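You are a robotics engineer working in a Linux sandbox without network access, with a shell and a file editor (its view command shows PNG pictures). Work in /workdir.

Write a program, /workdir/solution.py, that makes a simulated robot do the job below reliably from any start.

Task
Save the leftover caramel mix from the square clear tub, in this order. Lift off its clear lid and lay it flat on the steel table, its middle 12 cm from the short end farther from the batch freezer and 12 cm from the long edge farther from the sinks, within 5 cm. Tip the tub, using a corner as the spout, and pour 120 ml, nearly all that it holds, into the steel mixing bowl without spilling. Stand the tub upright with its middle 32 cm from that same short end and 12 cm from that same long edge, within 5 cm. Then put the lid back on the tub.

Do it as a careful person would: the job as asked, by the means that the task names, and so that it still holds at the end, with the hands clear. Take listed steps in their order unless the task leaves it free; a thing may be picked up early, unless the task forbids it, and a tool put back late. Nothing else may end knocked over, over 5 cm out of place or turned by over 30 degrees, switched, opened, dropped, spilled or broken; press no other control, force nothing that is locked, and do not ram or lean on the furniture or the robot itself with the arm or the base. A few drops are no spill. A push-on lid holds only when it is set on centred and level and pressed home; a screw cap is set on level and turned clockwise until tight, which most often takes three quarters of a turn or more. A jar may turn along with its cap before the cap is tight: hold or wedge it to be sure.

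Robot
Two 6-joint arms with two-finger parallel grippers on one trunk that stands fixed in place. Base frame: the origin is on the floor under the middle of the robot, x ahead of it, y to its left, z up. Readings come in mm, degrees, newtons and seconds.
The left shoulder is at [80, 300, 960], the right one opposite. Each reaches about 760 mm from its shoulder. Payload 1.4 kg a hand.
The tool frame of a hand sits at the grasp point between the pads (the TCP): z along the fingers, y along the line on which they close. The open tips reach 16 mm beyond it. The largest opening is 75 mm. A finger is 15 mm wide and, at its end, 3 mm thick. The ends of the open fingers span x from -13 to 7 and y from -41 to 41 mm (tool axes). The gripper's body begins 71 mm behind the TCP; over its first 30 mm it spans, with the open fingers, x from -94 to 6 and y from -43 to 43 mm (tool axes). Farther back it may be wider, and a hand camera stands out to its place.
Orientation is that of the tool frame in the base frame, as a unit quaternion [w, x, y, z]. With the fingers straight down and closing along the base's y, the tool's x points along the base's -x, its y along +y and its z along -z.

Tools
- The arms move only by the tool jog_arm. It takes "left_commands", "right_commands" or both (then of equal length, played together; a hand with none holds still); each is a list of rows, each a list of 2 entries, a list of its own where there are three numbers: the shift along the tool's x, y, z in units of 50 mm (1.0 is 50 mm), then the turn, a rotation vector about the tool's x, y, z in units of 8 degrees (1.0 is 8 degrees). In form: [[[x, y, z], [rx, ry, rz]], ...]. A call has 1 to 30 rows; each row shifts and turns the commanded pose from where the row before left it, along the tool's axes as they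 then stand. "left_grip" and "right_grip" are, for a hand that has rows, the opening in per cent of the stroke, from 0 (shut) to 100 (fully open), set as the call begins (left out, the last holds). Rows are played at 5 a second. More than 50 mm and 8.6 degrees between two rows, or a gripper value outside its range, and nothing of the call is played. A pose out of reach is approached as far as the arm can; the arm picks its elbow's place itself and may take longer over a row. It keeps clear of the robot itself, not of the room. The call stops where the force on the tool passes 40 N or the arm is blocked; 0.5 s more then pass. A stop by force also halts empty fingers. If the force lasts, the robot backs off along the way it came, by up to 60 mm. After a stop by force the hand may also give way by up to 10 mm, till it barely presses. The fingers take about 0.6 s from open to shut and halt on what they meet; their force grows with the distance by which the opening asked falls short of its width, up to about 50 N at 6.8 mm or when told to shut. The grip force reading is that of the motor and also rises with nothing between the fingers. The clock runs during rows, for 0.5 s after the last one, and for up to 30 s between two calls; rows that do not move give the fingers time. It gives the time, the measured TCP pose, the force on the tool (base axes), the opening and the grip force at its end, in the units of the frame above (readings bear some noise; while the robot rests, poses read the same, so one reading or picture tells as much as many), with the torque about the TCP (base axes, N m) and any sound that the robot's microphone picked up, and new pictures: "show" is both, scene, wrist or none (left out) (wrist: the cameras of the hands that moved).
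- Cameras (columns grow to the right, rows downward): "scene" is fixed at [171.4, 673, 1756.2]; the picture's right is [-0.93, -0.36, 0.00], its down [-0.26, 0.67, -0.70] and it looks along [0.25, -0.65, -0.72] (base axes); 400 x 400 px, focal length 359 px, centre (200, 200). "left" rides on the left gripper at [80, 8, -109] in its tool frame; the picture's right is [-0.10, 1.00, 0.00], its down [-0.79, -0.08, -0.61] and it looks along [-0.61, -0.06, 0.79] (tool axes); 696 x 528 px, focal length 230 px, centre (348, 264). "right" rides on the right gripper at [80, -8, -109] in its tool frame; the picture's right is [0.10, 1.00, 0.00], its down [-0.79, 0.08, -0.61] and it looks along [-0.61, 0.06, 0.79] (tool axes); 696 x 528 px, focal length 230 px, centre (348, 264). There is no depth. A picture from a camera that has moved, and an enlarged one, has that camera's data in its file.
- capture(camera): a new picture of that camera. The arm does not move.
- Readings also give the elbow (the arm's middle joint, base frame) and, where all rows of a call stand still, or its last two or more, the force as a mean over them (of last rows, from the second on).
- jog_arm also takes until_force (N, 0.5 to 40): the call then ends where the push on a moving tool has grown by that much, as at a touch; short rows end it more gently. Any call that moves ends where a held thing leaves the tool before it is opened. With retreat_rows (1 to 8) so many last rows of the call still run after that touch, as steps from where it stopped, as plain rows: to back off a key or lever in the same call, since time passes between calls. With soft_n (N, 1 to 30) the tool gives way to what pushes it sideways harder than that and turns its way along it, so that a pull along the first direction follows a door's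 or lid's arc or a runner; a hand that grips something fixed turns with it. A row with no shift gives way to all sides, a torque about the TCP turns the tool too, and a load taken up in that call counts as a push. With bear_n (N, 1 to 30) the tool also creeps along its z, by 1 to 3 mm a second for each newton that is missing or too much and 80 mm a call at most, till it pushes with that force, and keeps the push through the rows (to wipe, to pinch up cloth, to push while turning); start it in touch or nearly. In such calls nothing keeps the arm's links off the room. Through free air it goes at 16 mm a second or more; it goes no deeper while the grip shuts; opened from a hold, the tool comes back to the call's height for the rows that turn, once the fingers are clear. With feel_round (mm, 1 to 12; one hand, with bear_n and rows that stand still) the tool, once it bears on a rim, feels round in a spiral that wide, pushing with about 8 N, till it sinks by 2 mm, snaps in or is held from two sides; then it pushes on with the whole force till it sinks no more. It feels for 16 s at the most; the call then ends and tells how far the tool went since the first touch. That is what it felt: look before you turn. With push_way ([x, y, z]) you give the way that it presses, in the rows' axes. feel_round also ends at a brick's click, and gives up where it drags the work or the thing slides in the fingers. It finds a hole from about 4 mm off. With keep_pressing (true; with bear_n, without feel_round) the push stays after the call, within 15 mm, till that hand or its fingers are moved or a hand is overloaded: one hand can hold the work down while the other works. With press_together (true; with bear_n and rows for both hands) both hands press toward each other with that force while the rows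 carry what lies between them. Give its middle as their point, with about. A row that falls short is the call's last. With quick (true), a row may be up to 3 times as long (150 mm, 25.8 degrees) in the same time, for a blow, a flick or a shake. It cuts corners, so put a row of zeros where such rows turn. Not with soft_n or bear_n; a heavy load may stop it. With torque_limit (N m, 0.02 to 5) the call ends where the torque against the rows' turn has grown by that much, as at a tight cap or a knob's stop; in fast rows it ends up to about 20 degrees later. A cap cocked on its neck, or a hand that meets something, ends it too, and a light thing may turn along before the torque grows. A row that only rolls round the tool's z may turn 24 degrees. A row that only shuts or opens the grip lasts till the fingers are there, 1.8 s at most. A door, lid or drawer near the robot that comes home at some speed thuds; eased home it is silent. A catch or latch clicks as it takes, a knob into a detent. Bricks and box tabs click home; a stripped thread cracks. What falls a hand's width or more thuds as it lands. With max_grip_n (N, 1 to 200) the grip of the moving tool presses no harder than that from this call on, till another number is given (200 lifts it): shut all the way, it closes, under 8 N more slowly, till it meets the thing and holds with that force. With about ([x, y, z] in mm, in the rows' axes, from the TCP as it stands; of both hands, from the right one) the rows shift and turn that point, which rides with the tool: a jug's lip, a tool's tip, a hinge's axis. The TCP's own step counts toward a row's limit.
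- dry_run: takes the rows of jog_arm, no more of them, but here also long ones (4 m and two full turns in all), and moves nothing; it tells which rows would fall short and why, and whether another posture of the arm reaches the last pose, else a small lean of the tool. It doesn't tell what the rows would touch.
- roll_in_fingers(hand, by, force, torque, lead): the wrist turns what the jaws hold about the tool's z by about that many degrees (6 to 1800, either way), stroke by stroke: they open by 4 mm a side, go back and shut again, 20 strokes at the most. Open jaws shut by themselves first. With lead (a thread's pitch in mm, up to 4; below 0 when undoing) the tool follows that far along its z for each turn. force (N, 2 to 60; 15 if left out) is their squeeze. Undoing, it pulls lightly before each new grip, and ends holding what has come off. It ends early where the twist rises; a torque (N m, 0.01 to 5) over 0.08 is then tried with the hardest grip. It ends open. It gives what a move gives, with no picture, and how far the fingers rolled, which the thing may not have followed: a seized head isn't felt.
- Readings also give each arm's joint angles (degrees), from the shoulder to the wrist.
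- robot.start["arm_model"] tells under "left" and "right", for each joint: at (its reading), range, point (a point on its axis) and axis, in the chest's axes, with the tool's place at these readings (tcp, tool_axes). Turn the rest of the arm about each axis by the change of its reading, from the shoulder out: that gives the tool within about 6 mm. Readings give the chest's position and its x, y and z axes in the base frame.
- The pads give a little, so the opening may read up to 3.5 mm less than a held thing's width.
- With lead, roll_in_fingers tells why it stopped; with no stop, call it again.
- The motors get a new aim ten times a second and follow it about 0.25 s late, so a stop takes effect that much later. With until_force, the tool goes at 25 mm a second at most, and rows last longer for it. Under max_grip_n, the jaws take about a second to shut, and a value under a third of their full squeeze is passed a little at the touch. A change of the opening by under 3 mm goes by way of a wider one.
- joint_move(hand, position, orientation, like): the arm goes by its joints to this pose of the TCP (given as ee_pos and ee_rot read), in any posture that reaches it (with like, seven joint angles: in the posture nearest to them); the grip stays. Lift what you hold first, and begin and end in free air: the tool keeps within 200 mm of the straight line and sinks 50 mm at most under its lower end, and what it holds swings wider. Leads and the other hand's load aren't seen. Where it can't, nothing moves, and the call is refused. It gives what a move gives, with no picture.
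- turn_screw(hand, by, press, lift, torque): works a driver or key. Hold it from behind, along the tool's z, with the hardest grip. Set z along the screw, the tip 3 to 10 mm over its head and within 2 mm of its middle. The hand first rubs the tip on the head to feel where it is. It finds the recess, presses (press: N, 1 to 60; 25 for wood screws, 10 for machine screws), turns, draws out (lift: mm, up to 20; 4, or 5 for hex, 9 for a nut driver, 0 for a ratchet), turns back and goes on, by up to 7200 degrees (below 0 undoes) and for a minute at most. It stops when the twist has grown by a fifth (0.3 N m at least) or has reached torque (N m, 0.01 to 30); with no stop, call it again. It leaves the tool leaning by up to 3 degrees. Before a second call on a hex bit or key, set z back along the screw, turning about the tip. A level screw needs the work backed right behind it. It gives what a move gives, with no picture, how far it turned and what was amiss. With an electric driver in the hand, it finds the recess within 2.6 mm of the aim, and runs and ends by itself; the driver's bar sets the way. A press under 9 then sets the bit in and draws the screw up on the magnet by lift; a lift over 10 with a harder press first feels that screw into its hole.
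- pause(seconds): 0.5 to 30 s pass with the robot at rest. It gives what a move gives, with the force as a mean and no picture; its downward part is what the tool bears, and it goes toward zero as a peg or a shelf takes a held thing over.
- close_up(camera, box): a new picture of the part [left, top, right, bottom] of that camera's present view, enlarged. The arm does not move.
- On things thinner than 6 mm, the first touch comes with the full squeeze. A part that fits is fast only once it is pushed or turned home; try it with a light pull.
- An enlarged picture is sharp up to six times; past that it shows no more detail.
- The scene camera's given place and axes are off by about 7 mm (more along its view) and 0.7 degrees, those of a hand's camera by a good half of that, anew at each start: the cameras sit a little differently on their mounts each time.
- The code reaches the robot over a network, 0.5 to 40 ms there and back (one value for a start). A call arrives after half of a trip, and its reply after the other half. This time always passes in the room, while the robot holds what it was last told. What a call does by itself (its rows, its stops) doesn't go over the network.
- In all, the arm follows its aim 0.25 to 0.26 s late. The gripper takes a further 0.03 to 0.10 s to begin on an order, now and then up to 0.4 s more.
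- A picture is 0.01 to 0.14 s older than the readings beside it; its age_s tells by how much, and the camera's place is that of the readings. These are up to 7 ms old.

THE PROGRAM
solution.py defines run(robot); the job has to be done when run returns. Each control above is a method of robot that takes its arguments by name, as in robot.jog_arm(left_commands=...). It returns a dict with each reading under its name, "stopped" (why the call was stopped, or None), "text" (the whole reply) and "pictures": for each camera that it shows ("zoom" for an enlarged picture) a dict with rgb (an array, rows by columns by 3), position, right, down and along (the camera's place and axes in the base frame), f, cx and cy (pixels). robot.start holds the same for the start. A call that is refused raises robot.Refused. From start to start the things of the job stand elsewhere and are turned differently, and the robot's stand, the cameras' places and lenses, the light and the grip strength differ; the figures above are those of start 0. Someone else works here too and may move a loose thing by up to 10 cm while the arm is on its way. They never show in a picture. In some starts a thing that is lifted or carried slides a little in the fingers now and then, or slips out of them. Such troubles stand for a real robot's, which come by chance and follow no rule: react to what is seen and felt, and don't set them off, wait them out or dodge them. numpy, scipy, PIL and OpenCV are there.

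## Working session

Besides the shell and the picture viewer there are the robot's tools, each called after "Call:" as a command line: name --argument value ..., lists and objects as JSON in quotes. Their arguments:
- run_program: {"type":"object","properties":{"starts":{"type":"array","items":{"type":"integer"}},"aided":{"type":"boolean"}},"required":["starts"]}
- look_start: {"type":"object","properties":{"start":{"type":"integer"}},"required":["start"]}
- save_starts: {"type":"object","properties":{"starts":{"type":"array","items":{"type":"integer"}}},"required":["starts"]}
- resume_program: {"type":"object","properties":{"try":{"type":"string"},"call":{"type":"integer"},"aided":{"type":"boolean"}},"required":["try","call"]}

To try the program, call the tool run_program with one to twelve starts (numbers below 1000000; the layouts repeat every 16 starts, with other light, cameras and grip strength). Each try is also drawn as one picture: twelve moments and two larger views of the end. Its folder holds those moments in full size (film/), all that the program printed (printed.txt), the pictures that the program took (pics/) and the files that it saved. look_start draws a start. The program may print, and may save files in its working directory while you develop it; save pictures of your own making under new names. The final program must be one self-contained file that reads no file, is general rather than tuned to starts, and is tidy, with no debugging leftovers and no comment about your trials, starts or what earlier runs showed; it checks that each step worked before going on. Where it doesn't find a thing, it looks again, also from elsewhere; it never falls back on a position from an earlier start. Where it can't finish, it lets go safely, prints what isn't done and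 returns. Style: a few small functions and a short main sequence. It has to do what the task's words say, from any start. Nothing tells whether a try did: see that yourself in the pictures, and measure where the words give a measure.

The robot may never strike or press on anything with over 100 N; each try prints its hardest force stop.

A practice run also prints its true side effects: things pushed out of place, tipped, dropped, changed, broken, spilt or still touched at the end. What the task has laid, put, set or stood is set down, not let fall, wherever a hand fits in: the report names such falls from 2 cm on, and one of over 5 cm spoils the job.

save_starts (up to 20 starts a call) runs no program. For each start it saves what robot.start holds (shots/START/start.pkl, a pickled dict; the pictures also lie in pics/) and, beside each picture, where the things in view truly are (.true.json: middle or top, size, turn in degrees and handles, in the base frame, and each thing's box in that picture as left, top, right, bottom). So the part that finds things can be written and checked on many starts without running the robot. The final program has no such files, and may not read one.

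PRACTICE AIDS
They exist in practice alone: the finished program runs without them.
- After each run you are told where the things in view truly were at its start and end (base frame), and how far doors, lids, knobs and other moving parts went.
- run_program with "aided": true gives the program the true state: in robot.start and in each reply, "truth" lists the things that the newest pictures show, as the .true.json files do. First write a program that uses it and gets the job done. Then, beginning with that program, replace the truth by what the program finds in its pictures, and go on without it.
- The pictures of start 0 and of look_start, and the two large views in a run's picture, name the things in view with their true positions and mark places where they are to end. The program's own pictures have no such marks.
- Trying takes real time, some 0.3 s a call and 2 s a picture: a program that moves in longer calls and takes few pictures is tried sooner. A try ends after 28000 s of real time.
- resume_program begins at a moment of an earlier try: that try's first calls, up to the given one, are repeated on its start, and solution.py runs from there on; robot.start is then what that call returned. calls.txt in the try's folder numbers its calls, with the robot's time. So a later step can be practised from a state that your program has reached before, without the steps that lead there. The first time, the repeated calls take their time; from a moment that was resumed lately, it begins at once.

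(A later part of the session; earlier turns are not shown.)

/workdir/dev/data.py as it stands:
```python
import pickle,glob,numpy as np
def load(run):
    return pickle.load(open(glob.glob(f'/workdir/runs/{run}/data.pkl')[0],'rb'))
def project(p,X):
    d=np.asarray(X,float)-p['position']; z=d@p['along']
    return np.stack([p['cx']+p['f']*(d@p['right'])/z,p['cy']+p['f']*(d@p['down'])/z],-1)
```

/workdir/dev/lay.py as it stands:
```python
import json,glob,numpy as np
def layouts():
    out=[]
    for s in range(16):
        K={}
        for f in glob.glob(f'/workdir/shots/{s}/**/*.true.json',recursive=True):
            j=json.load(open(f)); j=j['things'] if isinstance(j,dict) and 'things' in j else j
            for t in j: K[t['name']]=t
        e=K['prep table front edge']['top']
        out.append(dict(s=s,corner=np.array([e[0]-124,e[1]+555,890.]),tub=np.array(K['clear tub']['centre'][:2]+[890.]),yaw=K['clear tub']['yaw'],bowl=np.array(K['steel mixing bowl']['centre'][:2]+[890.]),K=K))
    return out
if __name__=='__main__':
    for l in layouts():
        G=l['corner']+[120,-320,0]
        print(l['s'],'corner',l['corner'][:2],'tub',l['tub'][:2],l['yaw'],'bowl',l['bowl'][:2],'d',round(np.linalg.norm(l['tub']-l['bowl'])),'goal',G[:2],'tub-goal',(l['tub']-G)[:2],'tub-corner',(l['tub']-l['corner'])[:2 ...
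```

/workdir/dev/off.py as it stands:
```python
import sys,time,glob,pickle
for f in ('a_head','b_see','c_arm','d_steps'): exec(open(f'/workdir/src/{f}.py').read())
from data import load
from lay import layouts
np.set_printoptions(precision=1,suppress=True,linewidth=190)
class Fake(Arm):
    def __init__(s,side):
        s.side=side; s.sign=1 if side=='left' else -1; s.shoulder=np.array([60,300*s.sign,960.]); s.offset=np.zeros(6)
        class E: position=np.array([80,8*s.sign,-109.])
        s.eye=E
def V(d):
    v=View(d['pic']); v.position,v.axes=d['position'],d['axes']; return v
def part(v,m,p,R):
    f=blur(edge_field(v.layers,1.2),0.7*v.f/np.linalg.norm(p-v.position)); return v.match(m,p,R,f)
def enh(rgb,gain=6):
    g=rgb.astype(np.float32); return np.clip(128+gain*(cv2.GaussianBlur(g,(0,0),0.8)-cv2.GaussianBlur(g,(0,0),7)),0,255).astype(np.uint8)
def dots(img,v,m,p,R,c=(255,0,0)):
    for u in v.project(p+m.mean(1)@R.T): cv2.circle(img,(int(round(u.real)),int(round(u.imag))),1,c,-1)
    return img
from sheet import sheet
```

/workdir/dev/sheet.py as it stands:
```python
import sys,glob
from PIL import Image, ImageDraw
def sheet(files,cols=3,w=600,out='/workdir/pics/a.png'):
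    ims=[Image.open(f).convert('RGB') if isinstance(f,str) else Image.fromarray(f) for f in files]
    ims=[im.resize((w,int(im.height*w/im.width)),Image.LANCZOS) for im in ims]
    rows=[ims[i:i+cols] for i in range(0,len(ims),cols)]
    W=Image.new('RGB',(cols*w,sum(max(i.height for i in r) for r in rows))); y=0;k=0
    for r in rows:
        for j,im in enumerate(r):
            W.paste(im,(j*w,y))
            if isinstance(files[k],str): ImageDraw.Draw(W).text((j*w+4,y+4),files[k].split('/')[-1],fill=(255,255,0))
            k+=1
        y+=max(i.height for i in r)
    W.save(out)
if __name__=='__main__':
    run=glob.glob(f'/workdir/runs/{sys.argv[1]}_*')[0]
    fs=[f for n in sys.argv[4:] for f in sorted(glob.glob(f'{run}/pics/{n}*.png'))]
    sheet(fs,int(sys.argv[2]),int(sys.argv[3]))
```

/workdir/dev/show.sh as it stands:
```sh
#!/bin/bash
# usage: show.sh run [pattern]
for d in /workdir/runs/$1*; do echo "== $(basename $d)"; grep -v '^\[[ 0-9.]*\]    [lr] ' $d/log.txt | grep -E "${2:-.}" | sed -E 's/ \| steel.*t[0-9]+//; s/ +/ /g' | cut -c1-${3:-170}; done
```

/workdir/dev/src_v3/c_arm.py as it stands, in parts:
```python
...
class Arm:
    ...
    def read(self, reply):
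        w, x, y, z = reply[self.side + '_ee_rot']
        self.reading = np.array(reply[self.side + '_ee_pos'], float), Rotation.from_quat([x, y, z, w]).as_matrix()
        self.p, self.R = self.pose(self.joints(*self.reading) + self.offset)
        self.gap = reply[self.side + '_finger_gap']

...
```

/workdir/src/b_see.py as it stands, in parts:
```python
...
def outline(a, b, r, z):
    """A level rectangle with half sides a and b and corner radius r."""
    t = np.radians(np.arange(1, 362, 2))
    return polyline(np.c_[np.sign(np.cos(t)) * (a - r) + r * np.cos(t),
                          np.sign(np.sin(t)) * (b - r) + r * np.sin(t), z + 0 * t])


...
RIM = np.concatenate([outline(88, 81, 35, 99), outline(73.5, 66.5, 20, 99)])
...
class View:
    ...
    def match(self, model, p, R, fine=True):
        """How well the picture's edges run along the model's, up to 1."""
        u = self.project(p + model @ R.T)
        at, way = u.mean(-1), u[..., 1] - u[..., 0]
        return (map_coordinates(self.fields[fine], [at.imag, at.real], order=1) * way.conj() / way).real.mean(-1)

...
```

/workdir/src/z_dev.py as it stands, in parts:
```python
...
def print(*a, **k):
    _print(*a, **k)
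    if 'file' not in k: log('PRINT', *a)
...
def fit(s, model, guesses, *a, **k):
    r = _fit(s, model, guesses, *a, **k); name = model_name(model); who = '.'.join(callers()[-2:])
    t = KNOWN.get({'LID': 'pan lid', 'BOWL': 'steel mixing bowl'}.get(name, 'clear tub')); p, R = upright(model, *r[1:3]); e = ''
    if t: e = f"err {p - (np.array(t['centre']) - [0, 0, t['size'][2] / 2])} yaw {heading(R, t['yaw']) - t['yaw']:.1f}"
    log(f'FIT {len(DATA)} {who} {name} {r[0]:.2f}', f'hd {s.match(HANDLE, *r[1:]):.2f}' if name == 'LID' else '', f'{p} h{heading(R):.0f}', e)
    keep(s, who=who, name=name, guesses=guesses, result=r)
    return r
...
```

Call:
run_program --starts '[100,101,102,103,104,105,106,107,108,109,110,111]'

```text
start 100: the program ran to its end; ended at 268 s after 201 calls; force stops 0; side effects: none; picture: runs/024_start100/film.png
truly, at the start (base frame, mm): pan lid middle [589.0, -56.0, 996.0], turned -10.0 degrees; prep table front edge top [604.0, -135.0, 890.0], turned -90.0 degrees; clear tub middle [589.0, -56.0, 940.0], turned -10.0 degrees; steel mixing bowl middle [586.0, -355.0, 952.0], turned 5.0 degrees; ice cream scoop middle [775.0, 260.0, 903.0], turned -86.0 degrees
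truly, at the end (base frame, mm): pan lid middle [597.0, 109.0, 996.0], turned -22.0 degrees; prep table front edge top [604.0, -135.0, 890.0], turned -90.0 degrees; clear tub middle [597.0, 111.0, 940.0], turned -22.0 degrees; steel mixing bowl middle [586.0, -355.0, 952.0], turned 5.0 degrees
truly, parts that move: kitchen scale tare button slides from 0 (shut) to 2 (open) mm: -0 at the start, -0 to -0 on the way, -0 at the end
Done.

start 101: the program ran to its end; ended at 186 s after 136 calls; force stops 0; side effects: none; picture: runs/024_start101/film.png
truly, at the start (base frame, mm): pan lid middle [558.0, 53.0, 996.0], turned 4.0 degrees; prep table front edge top [454.0, -135.0, 890.0], turned -90.0 degrees; clear tub middle [558.0, 53.0, 940.0], turned 4.0 degrees; steel mixing bowl middle [439.0, -251.0, 952.0], turned -7.0 degrees; ice cream scoop middle [625.0, 260.0, 903.0], turned -86.0 degrees
truly, at the end (base frame, mm): pan lid middle [463.0, 94.0, 996.0], turned -21.0 degrees; prep table front edge top [454.0, -135.0, 890.0], turned -90.0 degrees; clear tub middle [462.0, 95.0, 940.0], turned -21.0 degrees; steel mixing bowl middle [439.0, -251.0, 952.0], turned -7.0 degrees
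truly, parts that move: kitchen scale tare button slides from 0 (shut) to 2 (open) mm: -0 at the start, -0 to -0 on the way, -0 at the end
Done.

start 102: the program ran to its end; ended at 181 s after 138 calls; force stops 0; side effects: none; picture: runs/024_start102/film.png
truly, at the start (base frame, mm): pan lid middle [430.0, -33.0, 996.0], turned 172.0 degrees; prep table front edge top [454.0, -185.0, 890.0], turned -90.0 degrees; clear tub middle [430.0, -33.0, 940.0], turned 172.0 degrees; steel mixing bowl middle [442.0, -298.0, 952.0], turned -91.0 degrees; ice cream scoop middle [625.0, 210.0, 903.0], turned -86.0 degrees
truly, at the end (base frame, mm): pan lid middle [457.0, 58.0, 996.0], turned 159.0 degrees; prep table front edge top [454.0, -185.0, 890.0], turned -90.0 degrees; clear tub middle [456.0, 57.0, 940.0], turned 159.0 degrees; steel mixing bowl middle [442.0, -298.0, 952.0], turned -91.0 degrees
truly, parts that move: kitchen scale tare button slides from 0 (shut) to 2 (open) mm: -0 at the start, -0 to -0 on the way, -0 at the end
Done.

start 103: the program ran to its end; ended at 220 s after 164 calls; force stops 0; side effects: none; picture: runs/024_start103/film.png
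truly, at the start (base frame, mm): pan lid middle [452.0, 83.0, 996.0], turned 173.0 degrees; prep table front edge top [504.0, -85.0, 890.0], turned -90.0 degrees; clear tub middle [452.0, 83.0, 940.0], turned 173.0 degrees; steel mixing bowl middle [485.0, -267.0, 952.0], turned 95.0 degrees; ice cream scoop middle [675.0, 310.0, 903.0], turned -86.0 degrees
truly, at the end (base frame, mm): pan lid middle [499.0, 145.0, 996.0], turned 161.0 degrees; prep table front edge top [504.0, -85.0, 890.0], turned -90.0 degrees; clear tub middle [498.0, 146.0, 940.0], turned 161.0 degrees; steel mixing bowl middle [485.0, -267.0, 952.0], turned 95.0 degrees
truly, parts that move: kitchen scale tare button slides from 0 (shut) to 2 (open) mm: -0 at the start, -0 to -0 on the way, -0 at the end
Trouble: the right hand lost what it held
Trouble while withdrawing: the left arm stopped: stopped in row 1 (right hand): the held thing left the tool; the commanded pose is now the measured one
Done.

start 104: the program ran to its end; ended at 193 s after 136 calls; force stops 0; side effects: none; picture: runs/024_start104/film.png
truly, at the start (base frame, mm): pan lid middle [614.0, 4.0, 996.0], turned 91.0 degrees; prep table front edge top [604.0, -135.0, 890.0], turned -90.0 degrees; clear tub middle [614.0, 4.0, 940.0], turned 91.0 degrees; steel mixing bowl middle [595.0, -320.0, 952.0], turned -87.0 degrees; ice cream scoop middle [775.0, 260.0, 903.0], turned -86.0 degrees
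truly, at the end (base frame, mm): pan lid middle [604.0, 108.0, 996.0], turned 159.0 degrees; prep table front edge top [604.0, -135.0, 890.0], turned -90.0 degrees; clear tub middle [603.0, 109.0, 940.0], turned 159.0 degrees; steel mixing bowl middle [595.0, -320.0, 952.0], turned -87.0 degrees
truly, parts that move: kitchen scale tare button slides from 0 (shut) to 2 (open) mm: -0 at the start, -0 to -0 on the way, -0 at the end
Done.

start 105: the program ran to its end; ended at 254 s after 186 calls; force stops 0; side effects: none; picture: runs/024_start105/film.png
truly, at the start (base frame, mm): pan lid middle [555.0, -7.0, 996.0], turned -174.0 degrees; prep table front edge top [504.0, -135.0, 890.0], turned -90.0 degrees; clear tub middle [555.0, -7.0, 940.0], turned -174.0 degrees; steel mixing bowl middle [495.0, -253.0, 952.0], turned 179.0 degrees; ice cream scoop middle [675.0, 260.0, 903.0], turned -86.0 degrees
truly, at the end (base frame, mm): pan lid middle [498.0, 109.0, 996.0], turned 160.0 degrees; prep table front edge top [504.0, -135.0, 890.0], turned -90.0 degrees; clear tub middle [497.0, 109.0, 940.0], turned 160.0 degrees; steel mixing bowl middle [495.0, -253.0, 952.0], turned 179.0 degrees
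truly, parts that move: kitchen scale tare button slides from 0 (shut) to 2 (open) mm: -0 at the start, -0 to -0 on the way, -0 at the end
Trouble: the left hand missed its hold
Done.

start 106: the program ran to its end; ended at 185 s after 138 calls; force stops 0; side effects: none; picture: runs/024_start106/film.png
truly, at the start (base frame, mm): pan lid middle [470.0, 3.0, 996.0], turned 1.0 degrees; clear tub middle [470.0, 3.0, 940.0], turned 1.0 degrees; steel mixing bowl middle [490.0, -293.0, 952.0], turned 173.0 degrees; ice cream scoop middle [675.0, 260.0, 903.0], turned -86.0 degrees
truly, at the end (base frame, mm): pan lid middle [496.0, 117.0, 996.0], turned -19.0 degrees; prep table front edge top [504.0, -135.0, 890.0], turned -90.0 degrees; clear tub middle [494.0, 116.0, 940.0], turned -19.0 degrees; steel mixing bowl middle [490.0, -293.0, 952.0], turned 173.0 degrees
truly, parts that move: kitchen scale tare button slides from 0 (shut) to 2 (open) mm: -0 at the start, -0 to -0 on the way, -0 at the end
Done.

start 107: the program ran to its end; ended at 189 s after 141 calls; force stops 0; side effects: none; picture: runs/024_start107/film.png
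truly, at the start (base frame, mm): pan lid middle [458.0, 20.0, 996.0], turned 4.0 degrees; prep table front edge top [504.0, -135.0, 890.0], turned -90.0 degrees; clear tub middle [458.0, 20.0, 940.0], turned 4.0 degrees; steel mixing bowl middle [530.0, -240.0, 952.0], turned -90.0 degrees; ice cream scoop middle [675.0, 260.0, 903.0], turned -86.0 degrees
truly, at the end (base frame, mm): pan lid middle [507.0, 80.0, 996.0], turned -22.0 degrees; prep table front edge top [504.0, -135.0, 890.0], turned -90.0 degrees; clear tub middle [506.0, 81.0, 940.0], turned -22.0 degrees; steel mixing bowl middle [530.0, -240.0, 952.0], turned -90.0 degrees
truly, parts that move: kitchen scale tare button slides from 0 (shut) to 2 (open) mm: -0 at the start, -0 to -0 on the way, -0 at the end
Done.

start 108: the program ran to its end; ended at 241 s after 163 calls; force stops 0; side effects: none; picture: runs/024_start108/film.png
truly, at the start (base frame, mm): pan lid middle [566.0, -16.0, 996.0], turned -82.0 degrees; prep table front edge top [504.0, -135.0, 890.0], turned -90.0 degrees; clear tub middle [566.0, -16.0, 940.0], turned -82.0 degrees; steel mixing bowl middle [490.0, -297.0, 952.0], turned -175.0 degrees; ice cream scoop middle [675.0, 260.0, 903.0], turned -86.0 degrees
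truly, at the end (base frame, mm): pan lid middle [507.0, 103.0, 996.0], turned -23.0 degrees; prep table front edge top [504.0, -135.0, 890.0], turned -90.0 degrees; clear tub middle [505.0, 103.0, 940.0], turned -23.0 degrees; steel mixing bowl middle [490.0, -297.0, 952.0], turned -175.0 degrees
truly, parts that move: kitchen scale tare button slides from 0 (shut) to 2 (open) mm: -0 at the start, -0 to -0 on the way, -0 at the end
Done.

start 109: the program ran to its end; ended at 219 s after 169 calls; force stops 0; side effects: none; picture: runs/024_start109/film.png
truly, at the start (base frame, mm): pan lid middle [515.0, 88.0, 996.0], turned 175.0 degrees; prep table front edge top [454.0, -85.0, 890.0], turned -90.0 degrees; clear tub middle [515.0, 88.0, 940.0], turned 175.0 degrees; steel mixing bowl middle [445.0, -277.0, 952.0], turned 178.0 degrees; ice cream scoop middle [625.0, 310.0, 903.0], turned -86.0 degrees
truly, at the end (base frame, mm): pan lid middle [460.0, 159.0, 996.0], turned 160.0 degrees; prep table front edge top [454.0, -85.0, 890.0], turned -90.0 degrees; clear tub middle [460.0, 161.0, 940.0], turned 160.0 degrees; steel mixing bowl middle [445.0, -277.0, 952.0], turned 178.0 degrees
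truly, parts that move: kitchen scale tare button slides from 0 (shut) to 2 (open) mm: -0 at the start, -0 to -0 on the way, -0 at the end
Trouble: the left hand missed its hold
Done.

start 110: the program ran to its end; ended at 192 s after 143 calls; force stops 0; side effects: none; picture: runs/024_start110/film.png
truly, at the start (base frame, mm): pan lid middle [459.0, -5.0, 996.0], turned 175.0 degrees; prep table front edge top [504.0, -135.0, 890.0], turned -90.0 degrees; clear tub middle [459.0, -5.0, 940.0], turned 175.0 degrees; steel mixing bowl middle [530.0, -240.0, 952.0], turned -90.0 degrees; ice cream scoop middle [675.0, 260.0, 903.0], turned -86.0 degrees
truly, at the end (base frame, mm): pan lid middle [515.0, 98.0, 996.0], turned 157.0 degrees; prep table front edge top [504.0, -135.0, 890.0], turned -90.0 degrees; clear tub middle [514.0, 100.0, 940.0], turned 157.0 degrees; steel mixing bowl middle [504.0, -283.0, 952.0], turned -90.0 degrees
truly, parts that move: kitchen scale tare button slides from 0 (shut) to 2 (open) mm: -0 at the start, -0 to -0 on the way, -0 at the end
Done.

start 111: the program ran to its end; ended at 192 s after 143 calls; force stops 0; side effects: none; picture: runs/024_start111/film.png
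truly, at the start (base frame, mm): pan lid middle [617.0, 35.0, 996.0], turned -174.0 degrees; prep table front edge top [504.0, -135.0, 890.0], turned -90.0 degrees; clear tub middle [617.0, 35.0, 940.0], turned -174.0 degrees; steel mixing bowl middle [530.0, -240.0, 952.0], turned -90.0 degrees; ice cream scoop middle [675.0, 260.0, 903.0], turned -86.0 degrees
truly, at the end (base frame, mm): pan lid middle [499.0, 109.0, 996.0], turned 159.0 degrees; prep table front edge top [504.0, -135.0, 890.0], turned -90.0 degrees; clear tub middle [498.0, 109.0, 940.0], turned 159.0 degrees; steel mixing bowl middle [530.0, -240.0, 952.0], turned -90.0 degrees
truly, parts that move: kitchen scale tare button slides from 0 (shut) to 2 (open) mm: -0 at the start, -0 to -0 on the way, -0 at the end
Done.
```

```bash
cd /workdir/dev && ./show.sh 024 'PRINT|SEATED|POOL|REPLY' 230 | sed -E 's/\{.*//; s/^\[ ?([0-9]+) +[0-9.]+\]/\1/'
```

```text
== 024_start100
82 POOL 8.1 
134 SEATED 8.1 
199 SEATED 1.6 
201 PRINT Done.
== 024_start101
80 POOL 13.7 
134 SEATED 1.6 
136 PRINT Done.
== 024_start102
81 POOL 8.5 
136 SEATED 1.8 
138 PRINT Done.
== 024_start103
68 PRINT Trouble: the right hand lost what it held
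69 REPLY left joints allow a turn about the tool's z of: [130.0, -130.0] / stopped in row 1 (right hand): the held thing left the tool; the commanded pose is now the measured one
69 PRINT Trouble while withdrawing: the left arm stopped: stopped in row 1 (right hand): the held thing left the tool; the commanded pose is now the measured one
107 POOL 7.6 
162 SEATED 1.6 
164 PRINT Done.
== 024_start104
81 POOL 11.2 
134 SEATED 1.0 
136 PRINT Done.
== 024_start105
104 POOL 10.1 
140 PRINT Trouble: the left hand missed its hold
184 SEATED 1.6 
186 PRINT Done.
== 024_start106
80 POOL 9.6 
136 SEATED 1.8 
138 PRINT Done.
== 024_start107
85 POOL 8.3 
139 SEATED 1.8 
141 PRINT Done.
== 024_start108
102 POOL 39.4 
111 POOL 11.6 
161 SEATED 1.4 
163 PRINT Done.
== 024_start109
83 POOL 9.1 
119 PRINT Trouble: the left hand missed its hold
167 SEATED 2.5 
169 PRINT Done.
== 024_start110
89 POOL 11.3 
141 SEATED 1.6 
143 PRINT Done.
== 024_start111
87 POOL 13.2 
141 SEATED 1.1 
143 PRINT Done.
```

```bash
cd /workdir/runs && grep -B14 -A22 'lost what it held' 024_start103/log.txt | sed -E 's/ +/ /g' | cut -c1-170
```

```text
[ 56 67.5] OFFSET 11 105 [0. 0.] 
[ 57 71.5] r empty_tub take_tub [ 362.1 -18.6 1072.3] err [3.1 3.7 1.2] rot [-0.4 0.3 0.7] gap 53.9 room 53
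[ 58 71.5] FIT 12 take_tub.confirm FULL_TUB 0.52 [445.6 79.9 894.4] h-7 
[ 58 71.5] FIT 13 take_tub.confirm FULL_TUB 0.55 [443.1 80.3 894.2] h-7 
[ 59 73.5] r empty_tub take_tub [ 439.2 -15.3 1044.5] err [-4.5 -3.2 1. ] rot [-0. 0.1 -0.6] gap 53.9 room 60
[ 60 74.6] r empty_tub take_tub [ 440.5 -4.5 1019.8] err [2.9 0.8 6.4] rot [ 0.6 -0.7 0.1] gap 53.9 room 59
[ 61 76.4] r empty_tub take_tub [443.1 15.7 974.1] err [1. 1.9 1.4] rot [ 0. -0.2 0.5] gap 53.9 room 58
[ 62 77.1] r empty_tub take_tub [443.5 19. 966.8] err [0.7 0.4 2.4] rot [ 0.1 -0.5 0.2] gap 53.9 room 58
[ 63 78.8] r take_tub grasp [443.5 19. 966.8] err [1.4 0.1 3.2] rot [ 0. -0.8 -0. ] gap 15.2 room 58
[ 64 78.8] OFFSET 14 105 [3. 0.] 
[ 65 80.3] r empty_tub lift_tub [443.5 19. 986.8] err [ -0.6 -2.1 -14. ] rot [-1.1 0.6 -0.1] gap 15.2 room 58
[ 66 81.2] r empty_tub lift_tub [ 443.5 19. 1006.8] err [ -6.8 -5.8 -24.8] rot [-3.8 3.2 0. ] gap 15.1 room 58
[ 67 82.4] r empty_tub lift_tub [ 443.5 19. 1036.8] err [ -7. -5.5 -13.3] rot [-2.6 1.9 0.9] gap 22.4 room 58
[ 68 83.5] r empty_tub lift_tub [ 452.7 28.2 1107.6] err [0. 0. 0.] rot [0. 0. 0.] gap 0.0 room 56
[ 68 83.5] PRINT Trouble: the right hand lost what it held
[ 69 84.3] REPLY left joints allow a turn about the tool's z of: [130.0, -130.0] / stopped in row 1 (right hand): the held thing left the tool; the commanded pose is now 
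[ 69 84.3] l withdraw withdraw [ 256.1 265.1 1183.9] err [0. 0. 0.] rot [0. 0. 0.] gap 65.8 room 7
[ 69 84.3] PRINT Trouble while withdrawing: the left arm stopped: stopped in row 1 (right hand): the held thing left the tool; the commanded pose is now the measured one
[ 70 86.0] r withdraw let_go [ 452.7 28.2 1107.6] err [ 0.5 -0.3 -0.4] rot [ 0. 0. -0.] gap 66.3 room 56
[ 71 88.0] r withdraw let_go [ 450.4 -0.7 1154.7] err [ 2.1 2.9 -7.9] rot [-0.4 0.5 -0.3] gap 66.3 room 49
[ 72 88.7] r withdraw let_go [ 450.4 -0.7 1154.7] err [-0.1 1. -0.4] rot [ 0.2 0. -0.1] gap 66.3 room 49
[ 73 91.8] r withdraw withdraw [ 257. -269.3 1184.4] err [0. 0.2 4. ] rot [-0.8 -0.7 -0. ] gap 66.3 room 6
[ 74 94.0] l find_tub find [ 343.1 132.2 1151. ] err [-2.8 2.6 0.5] rot [0.4 0.4 0. ] gap 65.8 room 14
[ 75 94.0] FIT 15 find.spot FULL_TUB 0.67 [432.4 58.2 893.8] h-4 
[ 76 96.8] l empty_tub watch [ 252.7 265.6 1182.1] err [ 6.1 -2.9 2.7] rot [-0.6 -1.2 -0.3] gap 65.8 room 6
[ 77 96.8] OFFSET 16 60 [ 4.3 -0.9] 
[ 78 98.7] r empty_tub find [ 347.2 -275.8 1181.5] err [-7.1 -3.6 -1.1] rot [-0.5 0.5 0.5] gap 66.3 room 11
[ 79 98.7] FIT 17 find.spot BOWL 0.83 [ 476.5 -274.4 898.1] h-9 
[ 80 102.0] r empty_tub find [ 346.6 -13.8 1157.1] err [ 3.3 -2.1 0.1] rot [ 1.1 0.2 -0.8] gap 66.3 room 6
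[ 81 102.0] FIT 18 find.spot FULL_TUB 0.73 [436.1 48.3 897.9] h-4 
[ 82 102.0] OFFSET 19 105 [1.5 0. ] 
[ 83 105.8] r empty_tub take_tub [ 357.3 -52.2 1071. ] err [3.5 4.6 1.3] rot [-0.2 0.8 0.8] gap 54.5 room 59
[ 84 105.8] FIT 20 take_tub.confirm FULL_TUB 0.55 [433. 53.1 893.8] h-3 
[ 84 105.8] FIT 21 take_tub.confirm FULL_TUB 0.55 [432.1 52.7 894.3] h-4 
[ 85 107.8] r empty_tub take_tub [ 435.8 -42.6 1044.1] err [-4.7 0. 0.7] rot [-0.2 -0.4 -0.5] gap 54.5 room 67
[ 86 108.9] r empty_tub take_tub [ 436.4 -31.6 1019.4] err [4.1 0.2 7.2] rot [ 0.4 -0.4 0.2] gap 54.5 room 65
[ 87 110.7] r empty_tub take_tub [437.5 -11.3 973.7] err [-1.5 0.9 0.1] rot [0.1 0.1 0.3] gap 54.5 room 60
```

View /workdir/runs/024_start108/film.png

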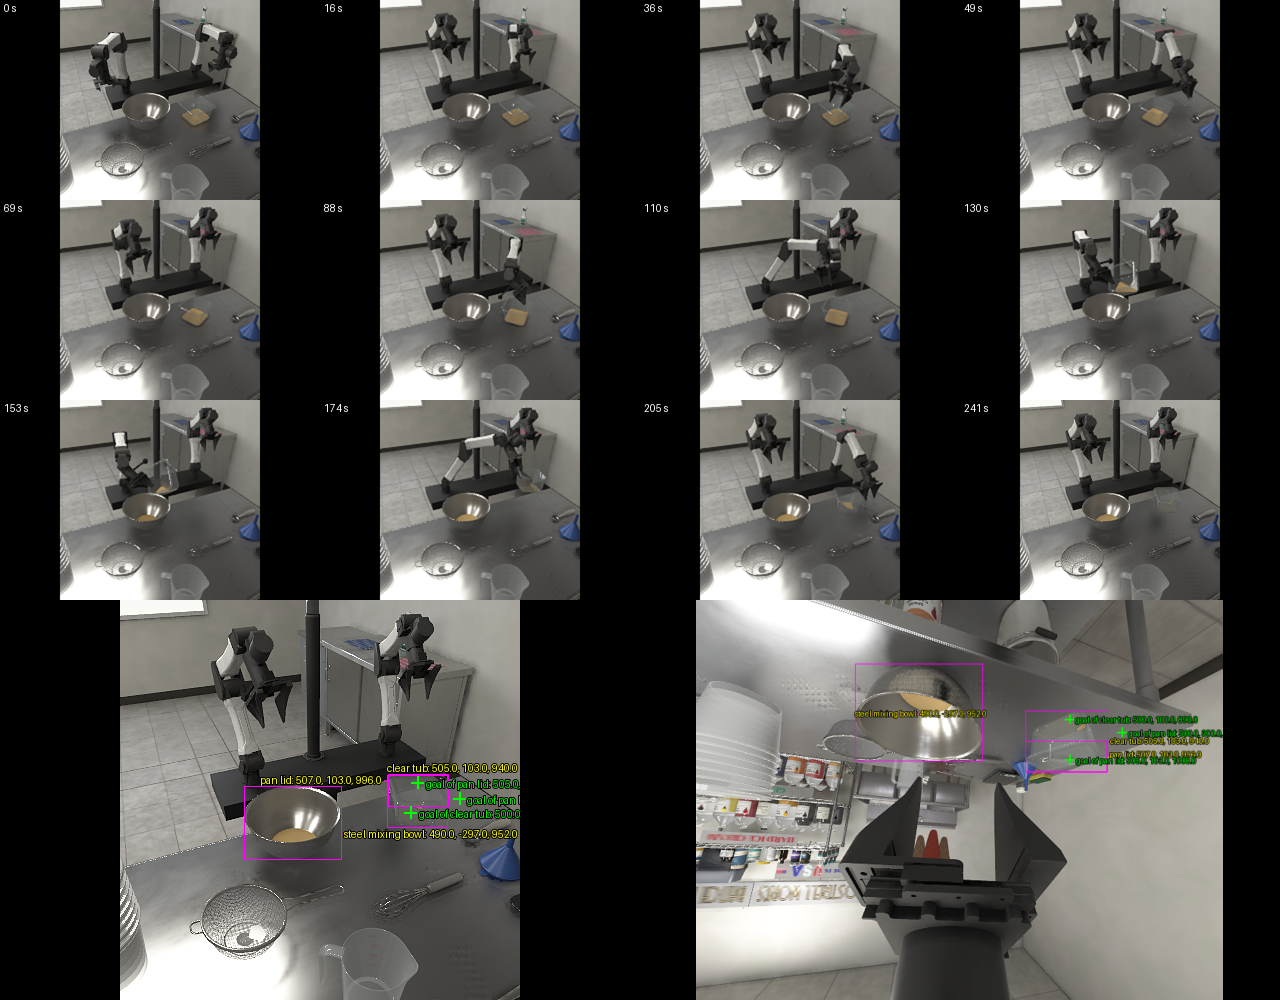

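```bash
cd /workdir/dev && cat vol.py | head -40; ./show.sh 024_start100 'FIT|PUT|OFFSET|SEATED' 120 | sed -n '20,40p'; ./show.sh 024 'find.spot LID|PUT' 100 | awk '/==/{print; n=0} /PUT/{n++; if(n==1) printf "  %s", $0; next} n==1&&/LID/&&!d[FNR]{print " ->", $0; n=9}' | sed -E 's/\[ ?[0-9]+ [0-9.]+\]//g' | paste - -
```

```text
import numpy as np
from kin import turn
def inside(x,y,z):
    hu=np.interp(z,[1.7,12.7,100],[59.5,66.5,73]); hv=hu-7; r=np.interp(z,[1.7,12.7,100],[10,16,20])
    dx=np.maximum(abs(x)-(hu-r),0); dy=np.maximum(abs(y)-(hv-r),0)
    return np.hypot(dx,dy)<r
x,y,z=np.meshgrid(np.arange(-75,75,1.)+.5,np.arange(-70,70,1.)+.5,np.arange(1.7,100,0.5)+.25)
k=inside(x,y,z); P=np.c_[x[k],y[k],z[k]]
print('fill',(P[:,2]<12.7).sum()*.5/1000,'cap',len(P)*.5/1000)
top=P[P[:,2]>99.4]
for th in range(50,92,2):
    out=[]
    for yaw in (45,40,35):
        up=(turn('y',th)@turn('z',yaw))[2]
        out.append(((P@up)<(top@up).min()).sum()*.5/1000)
    print(th,np.round(out,1))
[ 99 140.3] FIT 17 find.spot LID 0.70 hd 0.76 [605.9 300.5 885.5] h-1 
[101 143.1] FIT 18 find.spot RIM 0.58 [613.8 106.8 888. ] h-21 
[103 145.0] OFFSET 19 60 [0. 0.] 
[105 147.6] FIT 20 take_lid.confirm LID 0.56 hd 0.60 [606. 298.8 886. ] h-1 
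[105 147.6] FIT 21 take_lid.confirm LID 0.56 hd 0.60 [606. 298.8 886. ] h-1 
[117 162.4] PUT [613.8 106.8 985. ] -21 (45,)
[126 171.2] OFFSET 22 105 [9. 4.5] 
[133 184.9] FIT 23 find.spot LID 0.55 hd 0.37 [622.3 102.9 987.1] h-22 
[134 184.9] OFFSET 24 35 [-9. 4.5] 
[134 184.9] SEATED 8.1 
[136 187.8] FIT 25 find.spot LID 0.56 hd 0.32 [622.2 103.4 987.2] h-22 
[138 189.8] FIT 26 take_lid.confirm LID 0.38 hd 0.09 [623.4 103.6 987.4] h-22 
[138 189.8] FIT 27 take_lid.confirm LID 0.38 hd 0.10 [623.3 103.6 987.4] h-22 
[149 201.8] PUT [610.3 295.1 891.7] 0 (49,)
[164 218.7] FIT 28 find.spot LID 0.67 hd 0.71 [606.7 297.6 885.5] h-0 
[166 221.7] FIT 29 find.spot RIM 0.59 [616. 106.7 888.4] h-22 
[168 223.5] OFFSET 30 60 [-2.6 -0.9] 
[170 226.1] FIT 31 take_lid.confirm LID 0.55 hd 0.53 [606.4 297.6 886.2] h0 
[170 226.1] FIT 32 take_lid.confirm LID 0.55 hd 0.53 [606.4 297.6 886.2] h0 
[182 240.6] PUT [616. 106.7 985.4] -22 (47,)
[191 249.3] OFFSET 33 105 [3. 1.5] 
== 024_start100	   PUT [610.3 295.1 891.7] 0 (55,) ->  FIT 6 find.spot LID 0.67 hd 0.72 [604.7 297.9 885.3] h-1 
== 024_start101	   PUT [455.8 298.5 891. ] 0 (45,) ->  FIT 6 find.spot LID 0.76 hd 0.78 [461. 296.1 889.6] h-0 
== 024_start102	   PUT [444.7 257.4 891. ] 0 (45,) ->  FIT 6 find.spot LID 0.76 hd 0.79 [449.1 260.5 889.1] h-0 
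== 024_start103	   PUT [484.1 348.8 893.3] 0 (45,) ->  FIT 6 find.spot LID 0.75 hd 0.79 [490. 349.1 892.5] h-1 
== 024_start104	   PUT [608.8 298.8 888.9] 0 (55,) ->  FIT 6 find.spot LID 0.72 hd 0.76 [624.5 297.6 887.8] h0 
== 024_start105	   PUT [508.4 303.6 888.9] 0 (55,) ->  FIT 6 find.spot LID 0.71 hd 0.76 [512. 306.8 886.9] h-0 
== 024_start106	   PUT [511.5 292.3 887.4] 0 (45,) ->  FIT 6 find.spot LID 0.73 hd 0.78 [516.2 290.7 883.6] h-0 
== 024_start107	   PUT [502.1 288.5 895.3] 0 (45,) ->  FIT 6 find.spot LID 0.76 hd 0.80 [511.6 280.5 892. ] h-0 
== 024_start108	   PUT [489.3 293.6 896.7] 0 (55,) ->  FIT 6 find.spot LID 0.72 hd 0.74 [490.4 294.6 889.7] h-0 
== 024_start109	   PUT [439.4 343.9 898.5] 0 (45,) ->  FIT 6 find.spot LID 0.75 hd 0.78 [443. 341.8 896.3] h-0 
== 024_start110	   PUT [475.1 290.9 893.5] 0 (45,) ->  FIT 6 find.spot LID 0.74 hd 0.77 [480.8 289.2 891.5] h-0 
== 024_start111	   PUT [489.6 298.4 895.2] 0 (55,) ->  FIT 8 find.spot LID 0.75 hd 0.79 [496.1 301.3 893.8] h0 
```

```bash
cd /workdir/dev && python vol.py | paste -sd' ' | cut -c1-700; cat > t34.py <<'E'
exec(open('off.py').read())
# caramel surface: height and size, from masks in views with a good rim fit
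from scipy.optimize import least_squares
ims=[]; rows=[]
for r in sorted(glob.glob('/workdir/runs/02[34]_*')):
    D=load(r.split('/')[-1])
    for d in D:
        if d['name']=='FULL_TUB' and d['who']=='find.spot':
            v=V(d); _,p,R=v.fit(RIM,[d['result'][1:]])
            best=max((v.match(outline(a,a-7,rr,z),p,R),a,rr,z) for a in np.arange(62,71,.5) for rr in (17,19,21) for z in np.arange(8,20,.5))
            rows.append(best)
rows=np.array(rows); print(len(rows)); print('median',np.median(rows,0),'sd',rows.std(0))
D=load('024_start111'); ds=[d for d in D if d['name']=='FULL_TUB' and d['who'] in('find.spot','take_tub.confirm')]
sheet([ds[0]['pic']['rgb'],enh(ds[0]['pic']['rgb'],4),ds[2]['pic']['rgb'],enh(ds[2]['pic']['rgb'],4)],2,800)
E
python t34.py
```

```text
fill 153.782 cap 1663.466 50 [220.2 221.9 230. ] 52 [190.7 192.2 199.7] 54 [164.7 165.9 172.6] 56 [141.7 142.6 148.3] 58 [121.2 122.  126.8] 60 [103.2 103.8 107.8] 62 [87.2 87.6 90.9] 64 [73.  73.2 75.9] 66 [60.4 60.5 62.7] 68 [49.  49.2 51. ] 70 [39.4 39.3 40.7] 72 [30.8 30.7 31.7] 74 [23.3 23.1 23.9] 76 [16.8 16.6 17.2] 78 [11.4 11.2 11.5] 80 [6.8 6.6 6.8] 82 [3.2 3.  3.1] 84 [0.7 0.6 0.7] 86 [0. 0. 0.] 88 [0. 0. 0.] 90 [0. 0. 0.]
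48
median [ 0.9 66.  21.  12.5] sd [0.  0.4 1.  1.2]
```

View /workdir/pics/a.png

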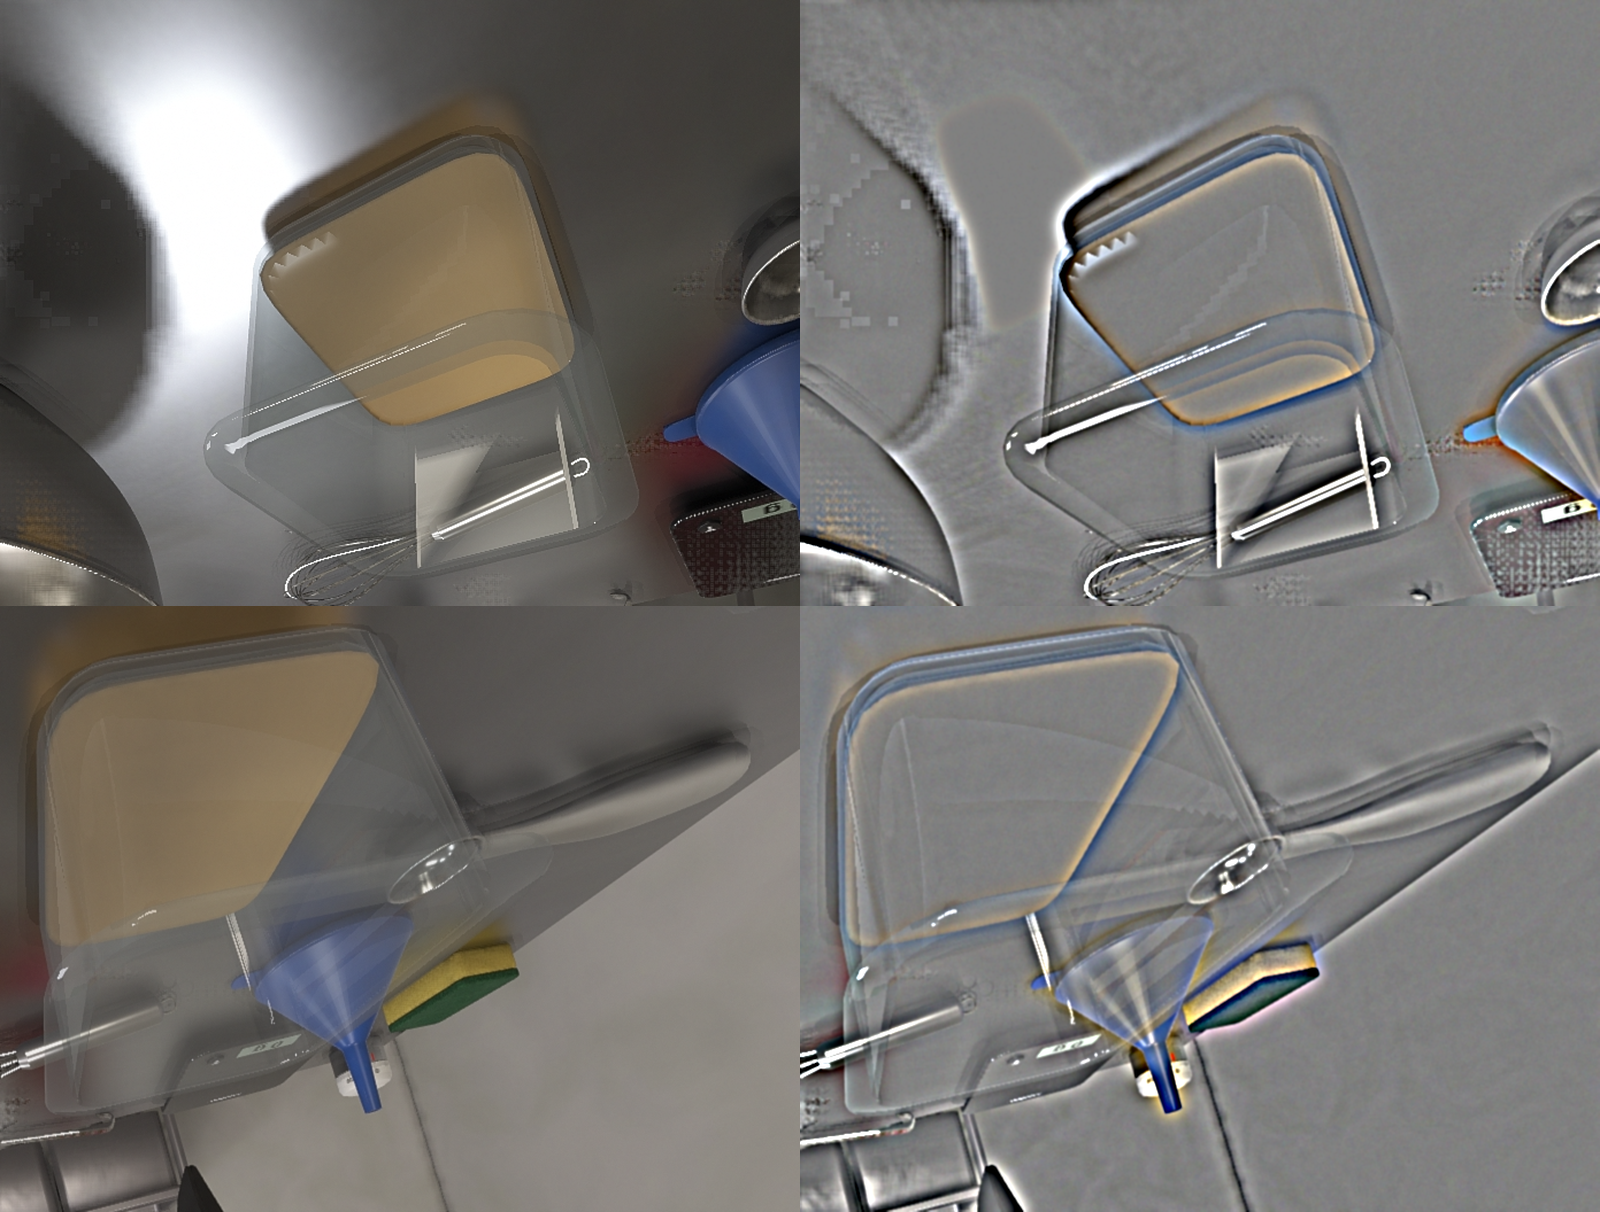

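```bash
cd /workdir/dev && grep -n -i -E "\bml\b|FULL, ?REST|volume|vol\b" *.py src_v1/*.py src_v2/*.py | cut -c1-200 | head -30; ls -lt --time-style=+%H:%M *.py | awk '{printf "%s %s; ", $6, $7}'; echo; ls ../runs | sed 's/_start.*//' | uniq -c | paste -sd' '; cat ../shots/0/pics/*scene*.true.json | python -c "
import json,sys
j=json.load(sys.stdin); j=j['things'] if isinstance(j,dict) else j
for t in j: print(t)" | cut -c1-260
```

```text
t15.py:7:print('level of 130 ml',np.sort(G[:,2])[130000])
src_v1/a_head.py:18:POUR_TILT = 85                              # leaves about 5 of the 130 ml in the tub
src_v2/a_head.py:20:POUR_TILT = 72                              # leaves about 10 of the 130 ml in the tub
03:05 t34.py; 02:00 t33.py; 01:59 t32.py; 01:58 t31.py; 01:58 seatdata.py; 01:28 t30.py; 01:28 t29.py; 01:28 t28.py; 01:27 t27.py; 01:26 t26.py; 01:25 t25.py; 01:25 t24.py; 01:25 t23.py; 01:24 t22.py; 00:17 t21.py; 00:16 t20.py; 00:15 t19.py; 00:13 t18.py; 00:12 t17.py; 00:01 t16.py; 00:01 t15.py; 00:01 t14.py; 23:26 t13.py; 23:23 t12.py; 23:22 t11.py; 23:21 t10.py; 23:21 t9.py; 23:21 off.py; 23:18 t8.py; 23:16 t7.py; 22:27 t6.py; 22:23 t5.py; 22:23 dv.py; 22:19 sv.py; 22:17 t4.py; 22:17 see.py; 22:16 lay.py; 21:58 dump.py; 21:51 vol.py; 21:51 r2.py; 21:50 rect.py; 21:48 geo.py; 21:47 man.py; 21:11 t3.py; 20:28 arm.py; 20:28 kin.py; 20:27 data.py; 20:05 collect.py; 19:35 lib1.py; 19:35 lib2.py; 19:28 t2.py; 19:20 sheet.py; 19:18 t1.py; 19:09 lib0.py; 
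      1 002       1 003       1 004       1 005       1 006       1 007       2 008       4 009       1 010       1 011       1 012       1 013       1 014       1 015      12 016       1 017       8 018       4 019       4 020       1 021       6 022       6 023      12 024
{'name': 'pan lid', 'centre': [514.0, 12.0, 996.0], 'size': [176.0, 162.0, 18.0], 'yaw': -8.0, 'tilt': 0, 'foot_top_z': [987.0, 1005.0], 'handles': [[514.0, 12.0, 1003.0]], 'box': [142, 180, 211, 229]}
{'name': 'prep table front edge', 'top': [504.0, -135.0, 890.0], 'size': [1100.0, 240.0], 'yaw': -90.0}
{'name': 'clear tub', 'centre': [514.0, 12.0, 940.0], 'size': [176.0, 162.0, 100.0], 'yaw': -9.0, 'tilt': 0, 'foot_top_z': [890.0, 990.0], 'box': [143, 181, 212, 243]}
{'name': 'steel mixing bowl', 'centre': [530.0, -240.0, 952.0], 'size': [260.0, 256.0, 125.0], 'yaw': -90.0, 'tilt': 0, 'foot_top_z': [890.0, 1015.0], 'box': [165, 126, 242, 186]}
{'name': 'ice cream scoop', 'centre': [675.0, 260.0, 903.0], 'size': [190.0, 48.0, 26.0], 'yaw': -86.0, 'tilt': 0, 'foot_top_z': [890.0, 916.0], 'handles': [[672.0, 303.0, 903.0]], 'box': [71, 241, 111, 299]}
```

```bash
cd /workdir/dev && cat t15.py; echo ------; cat t16.py | head -30; echo -----; cat t14.py | head -30; python t15.py | head -30 | cut -c1-200
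```

```text
exec(open('off.py').read())
# interior of the tub on a grid
g=np.mgrid[-74:74:1.,-67:67:1.,0:100:1.].reshape(3,-1).T+0.5
def inside(g,a0,a1,r,z0):
    a=a0+(a1-a0)*g[:,2]/100; d=np.maximum(np.abs(g[:,:2])-np.c_[a-r,a-7-r],0); return (np.hypot(*d.T)<r)&(g[:,2]>z0)
G=g[inside(g,65,73.5,20,3)]
print('level of 130 ml',np.sort(G[:,2])[130000])
def cap(t):
    T=turn('y',t)@turn('z',45); z=(G@T.T)[:,2]; lip=z[G[:,2]>99].min(); return (z<lip).sum()/1000
print({t:round(cap(t),1) for t in (55,60,65,70,72,74,76,78,80,81,82,84,86,88)})
for r in ('019_start0','019_start8','019_start12','019_start4'):
    out=[];k=0
    for d in load(r):
        if d['who']!='pool': continue
        pp,pR,half=d['pinch']; hp,hR=d['hand']; T=hR@pR.T; o=hp-T@pp; v=V(d)
        corner=o+T@np.r_[(half-30)*[1,-1],15]; u=v.project(corner); dist=np.linalg.norm(corner-v.position)
        rgb=cv2.GaussianBlur(v.rgb,(0,0),1).astype(float); warm=(rgb[...,0]-rgb[...,2])/(rgb.sum(2)+30)
        n,lab,st,cen=cv2.connectedComponentsWithStats(np.uint8(warm>0.13))
        c=[(round(abs(cen[i]@[1,1j]-u)*dist/v.f),int(st[i,4]*(dist/v.f)**2)) for i in range(1,n) if st[i,4]>8 and abs(cen[i]@[1,1j]-u)*dist/v.f<90]
        tt=69+3*k+d['truth']['clear tub']['tilt']-45; k+=1
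        print(r[-7:],'tilt',tt,'cap',round(cap(tt)),'dist',round(dist),c,'warm',round(float(warm[int(u.imag),int(u.real)]),2),round(float(np.median(warm)),2))
------
exec(open('off.py').read())
ims=[]
for r in ('019_start0','019_start8','019_start12','019_start4'):
    n=0
    for k,d in enumerate(load(r)):
        if d['who']!='probe' or (r=='019_start0' and 60<k<100): continue
        v=V(d); m=globals()[d['name']]; _,p,R=d['result']
        s0,p0,R0=v.fit(m,[(p,R)]); s,p1,R1=v.fit(m,[(p,R),*v.search(m,p,110)]); p0=upright(m,p0,R0)[0]; p1=upright(m,p1,R1)[0]
        neg=max(v.fit(m,[(p+dd,R)])[0] for dd in (R@[35,0,0],R@[-35,0,0],R@[0,35,0],R@[0,-35,0]))
        print(r[-7:],k,d['name'],d['where'][-1],'h',round(d['tcp'][2]-p[2]),f'local {s0:.2f} d{np.linalg.norm(p0-p):.0f} | search {s:.2f} d{np.linalg.norm(p1-p):.0f} | neg {neg:.2f}',flush=True)
        if r=='019_start12': ims.append(dots(v.rgb.copy(),v,m,p,R))
print(len(ims)); sheet(ims[4:],4,380)
-----
exec(open('off.py').read())
ims=[]
for r in ('019_start0','019_start8','019_start12','019_start4'):
    print(r)
    for d in load(r):
        if d['who']!='pool': continue
        pp,pR,half=d['pinch']; hp,hR=d['hand']; T=hR@pR.T; c=hp-T@pp+T@[0,0,50]; t=d['truth']['clear tub']
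        print('   in hand',T.T@(np.array(t['centre'])-c),'tilt',t['tilt'],round(np.degrees(np.arccos(T[2,2])),1),'yaw',t['yaw'],round(heading(T,t['yaw']),1),{k:v for k,v in t.items() if k not in('name','centre','size','yaw','tilt','box')} if not ims else '')
        if r in('019_start0','019_start4'): ims.append(d['pic']['rgb'][0:300,250:500])
sheet(ims,8,190)
level of 130 ml 11.5
{55: np.float64(145.3), 60: np.float64(97.0), 65: np.float64(61.7), 70: np.float64(35.6), 72: np.float64(27.3), 74: np.float64(20.1), 76: np.float64(13.8), 78: np.float64(8.6), 80: np.float64(4.1), 81
_start0 tilt 70 cap 36 dist 193 [(26, 4386)] warm 0.13 0.02
_start0 tilt 74 cap 20 dist 194 [(19, 2017)] warm 0.13 0.02
_start0 tilt 77 cap 11 dist 193 [(17, 1516)] warm 0.13 0.02
_start0 tilt 80 cap 4 dist 193 [(15, 1070)] warm 0.13 0.02
_start0 tilt 83 cap 0 dist 194 [(13, 577)] warm 0.13 0.02
_start0 tilt 86 cap 0 dist 193 [(11, 277)] warm 0.13 0.02
_start0 tilt 88 cap 0 dist 194 [(11, 47)] warm 0.07 0.02
_start0 tilt 92 cap 0 dist 193 [(10, 23)] warm 0.05 0.02
_start8 tilt 70 cap 36 dist 190 [(30, 1620), (64, 6), (62, 7), (50, 1053)] warm 0.1 0.02
_start8 tilt 73 cap 24 dist 190 [(15, 1089), (54, 10), (46, 42)] warm 0.11 0.02
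_start8 tilt 76 cap 14 dist 190 [(13, 942), (34, 10), (43, 34)] warm 0.1 0.02
_start8 tilt 77 cap 11 dist 190 [(15, 876), (39, 10)] warm 0.1 0.02
_start8 tilt 80 cap 4 dist 190 [(15, 722), (35, 6)] warm 0.09 0.02
_start8 tilt 79 cap 6 dist 190 [(18, 611)] warm 0.1 0.03
_start8 tilt 82 cap 1 dist 190 [(16, 419)] warm 0.09 0.03
_start8 tilt 82 cap 1 dist 190 [] warm 0.09 0.03
start12 tilt 68 cap 45 dist 186 [(75, 62), (65, 9), (56, 5), (59, 194), (54, 8), (33, 6)] warm 0.05 0.01
start12 tilt 71 cap 31 dist 187 [(51, 6)] warm 0.06 0.01
start12 tilt 74 cap 20 dist 187 [] warm 0.07 0.01
start12 tilt 77 cap 11 dist 187 [] warm 0.07 0.01
start12 tilt 80 cap 4 dist 186 [] warm 0.08 0.01
start12 tilt 83 cap 0 dist 187 [] warm 0.08 0.01
start12 tilt 86 cap 0 dist 187 [] warm 0.07 0.01
start12 tilt 89 cap 0 dist 186 [] warm 0.04 0.01
_start4 tilt 70 cap 36 dist 192 [] warm 0.03 0.0
_start4 tilt 73 cap 24 dist 193 [] warm 0.04 0.0
_start4 tilt 71 cap 31 dist 193 [] warm 0.08 0.0
_start4 tilt 71 cap 31 dist 193 [] warm 0.08 0.0
```

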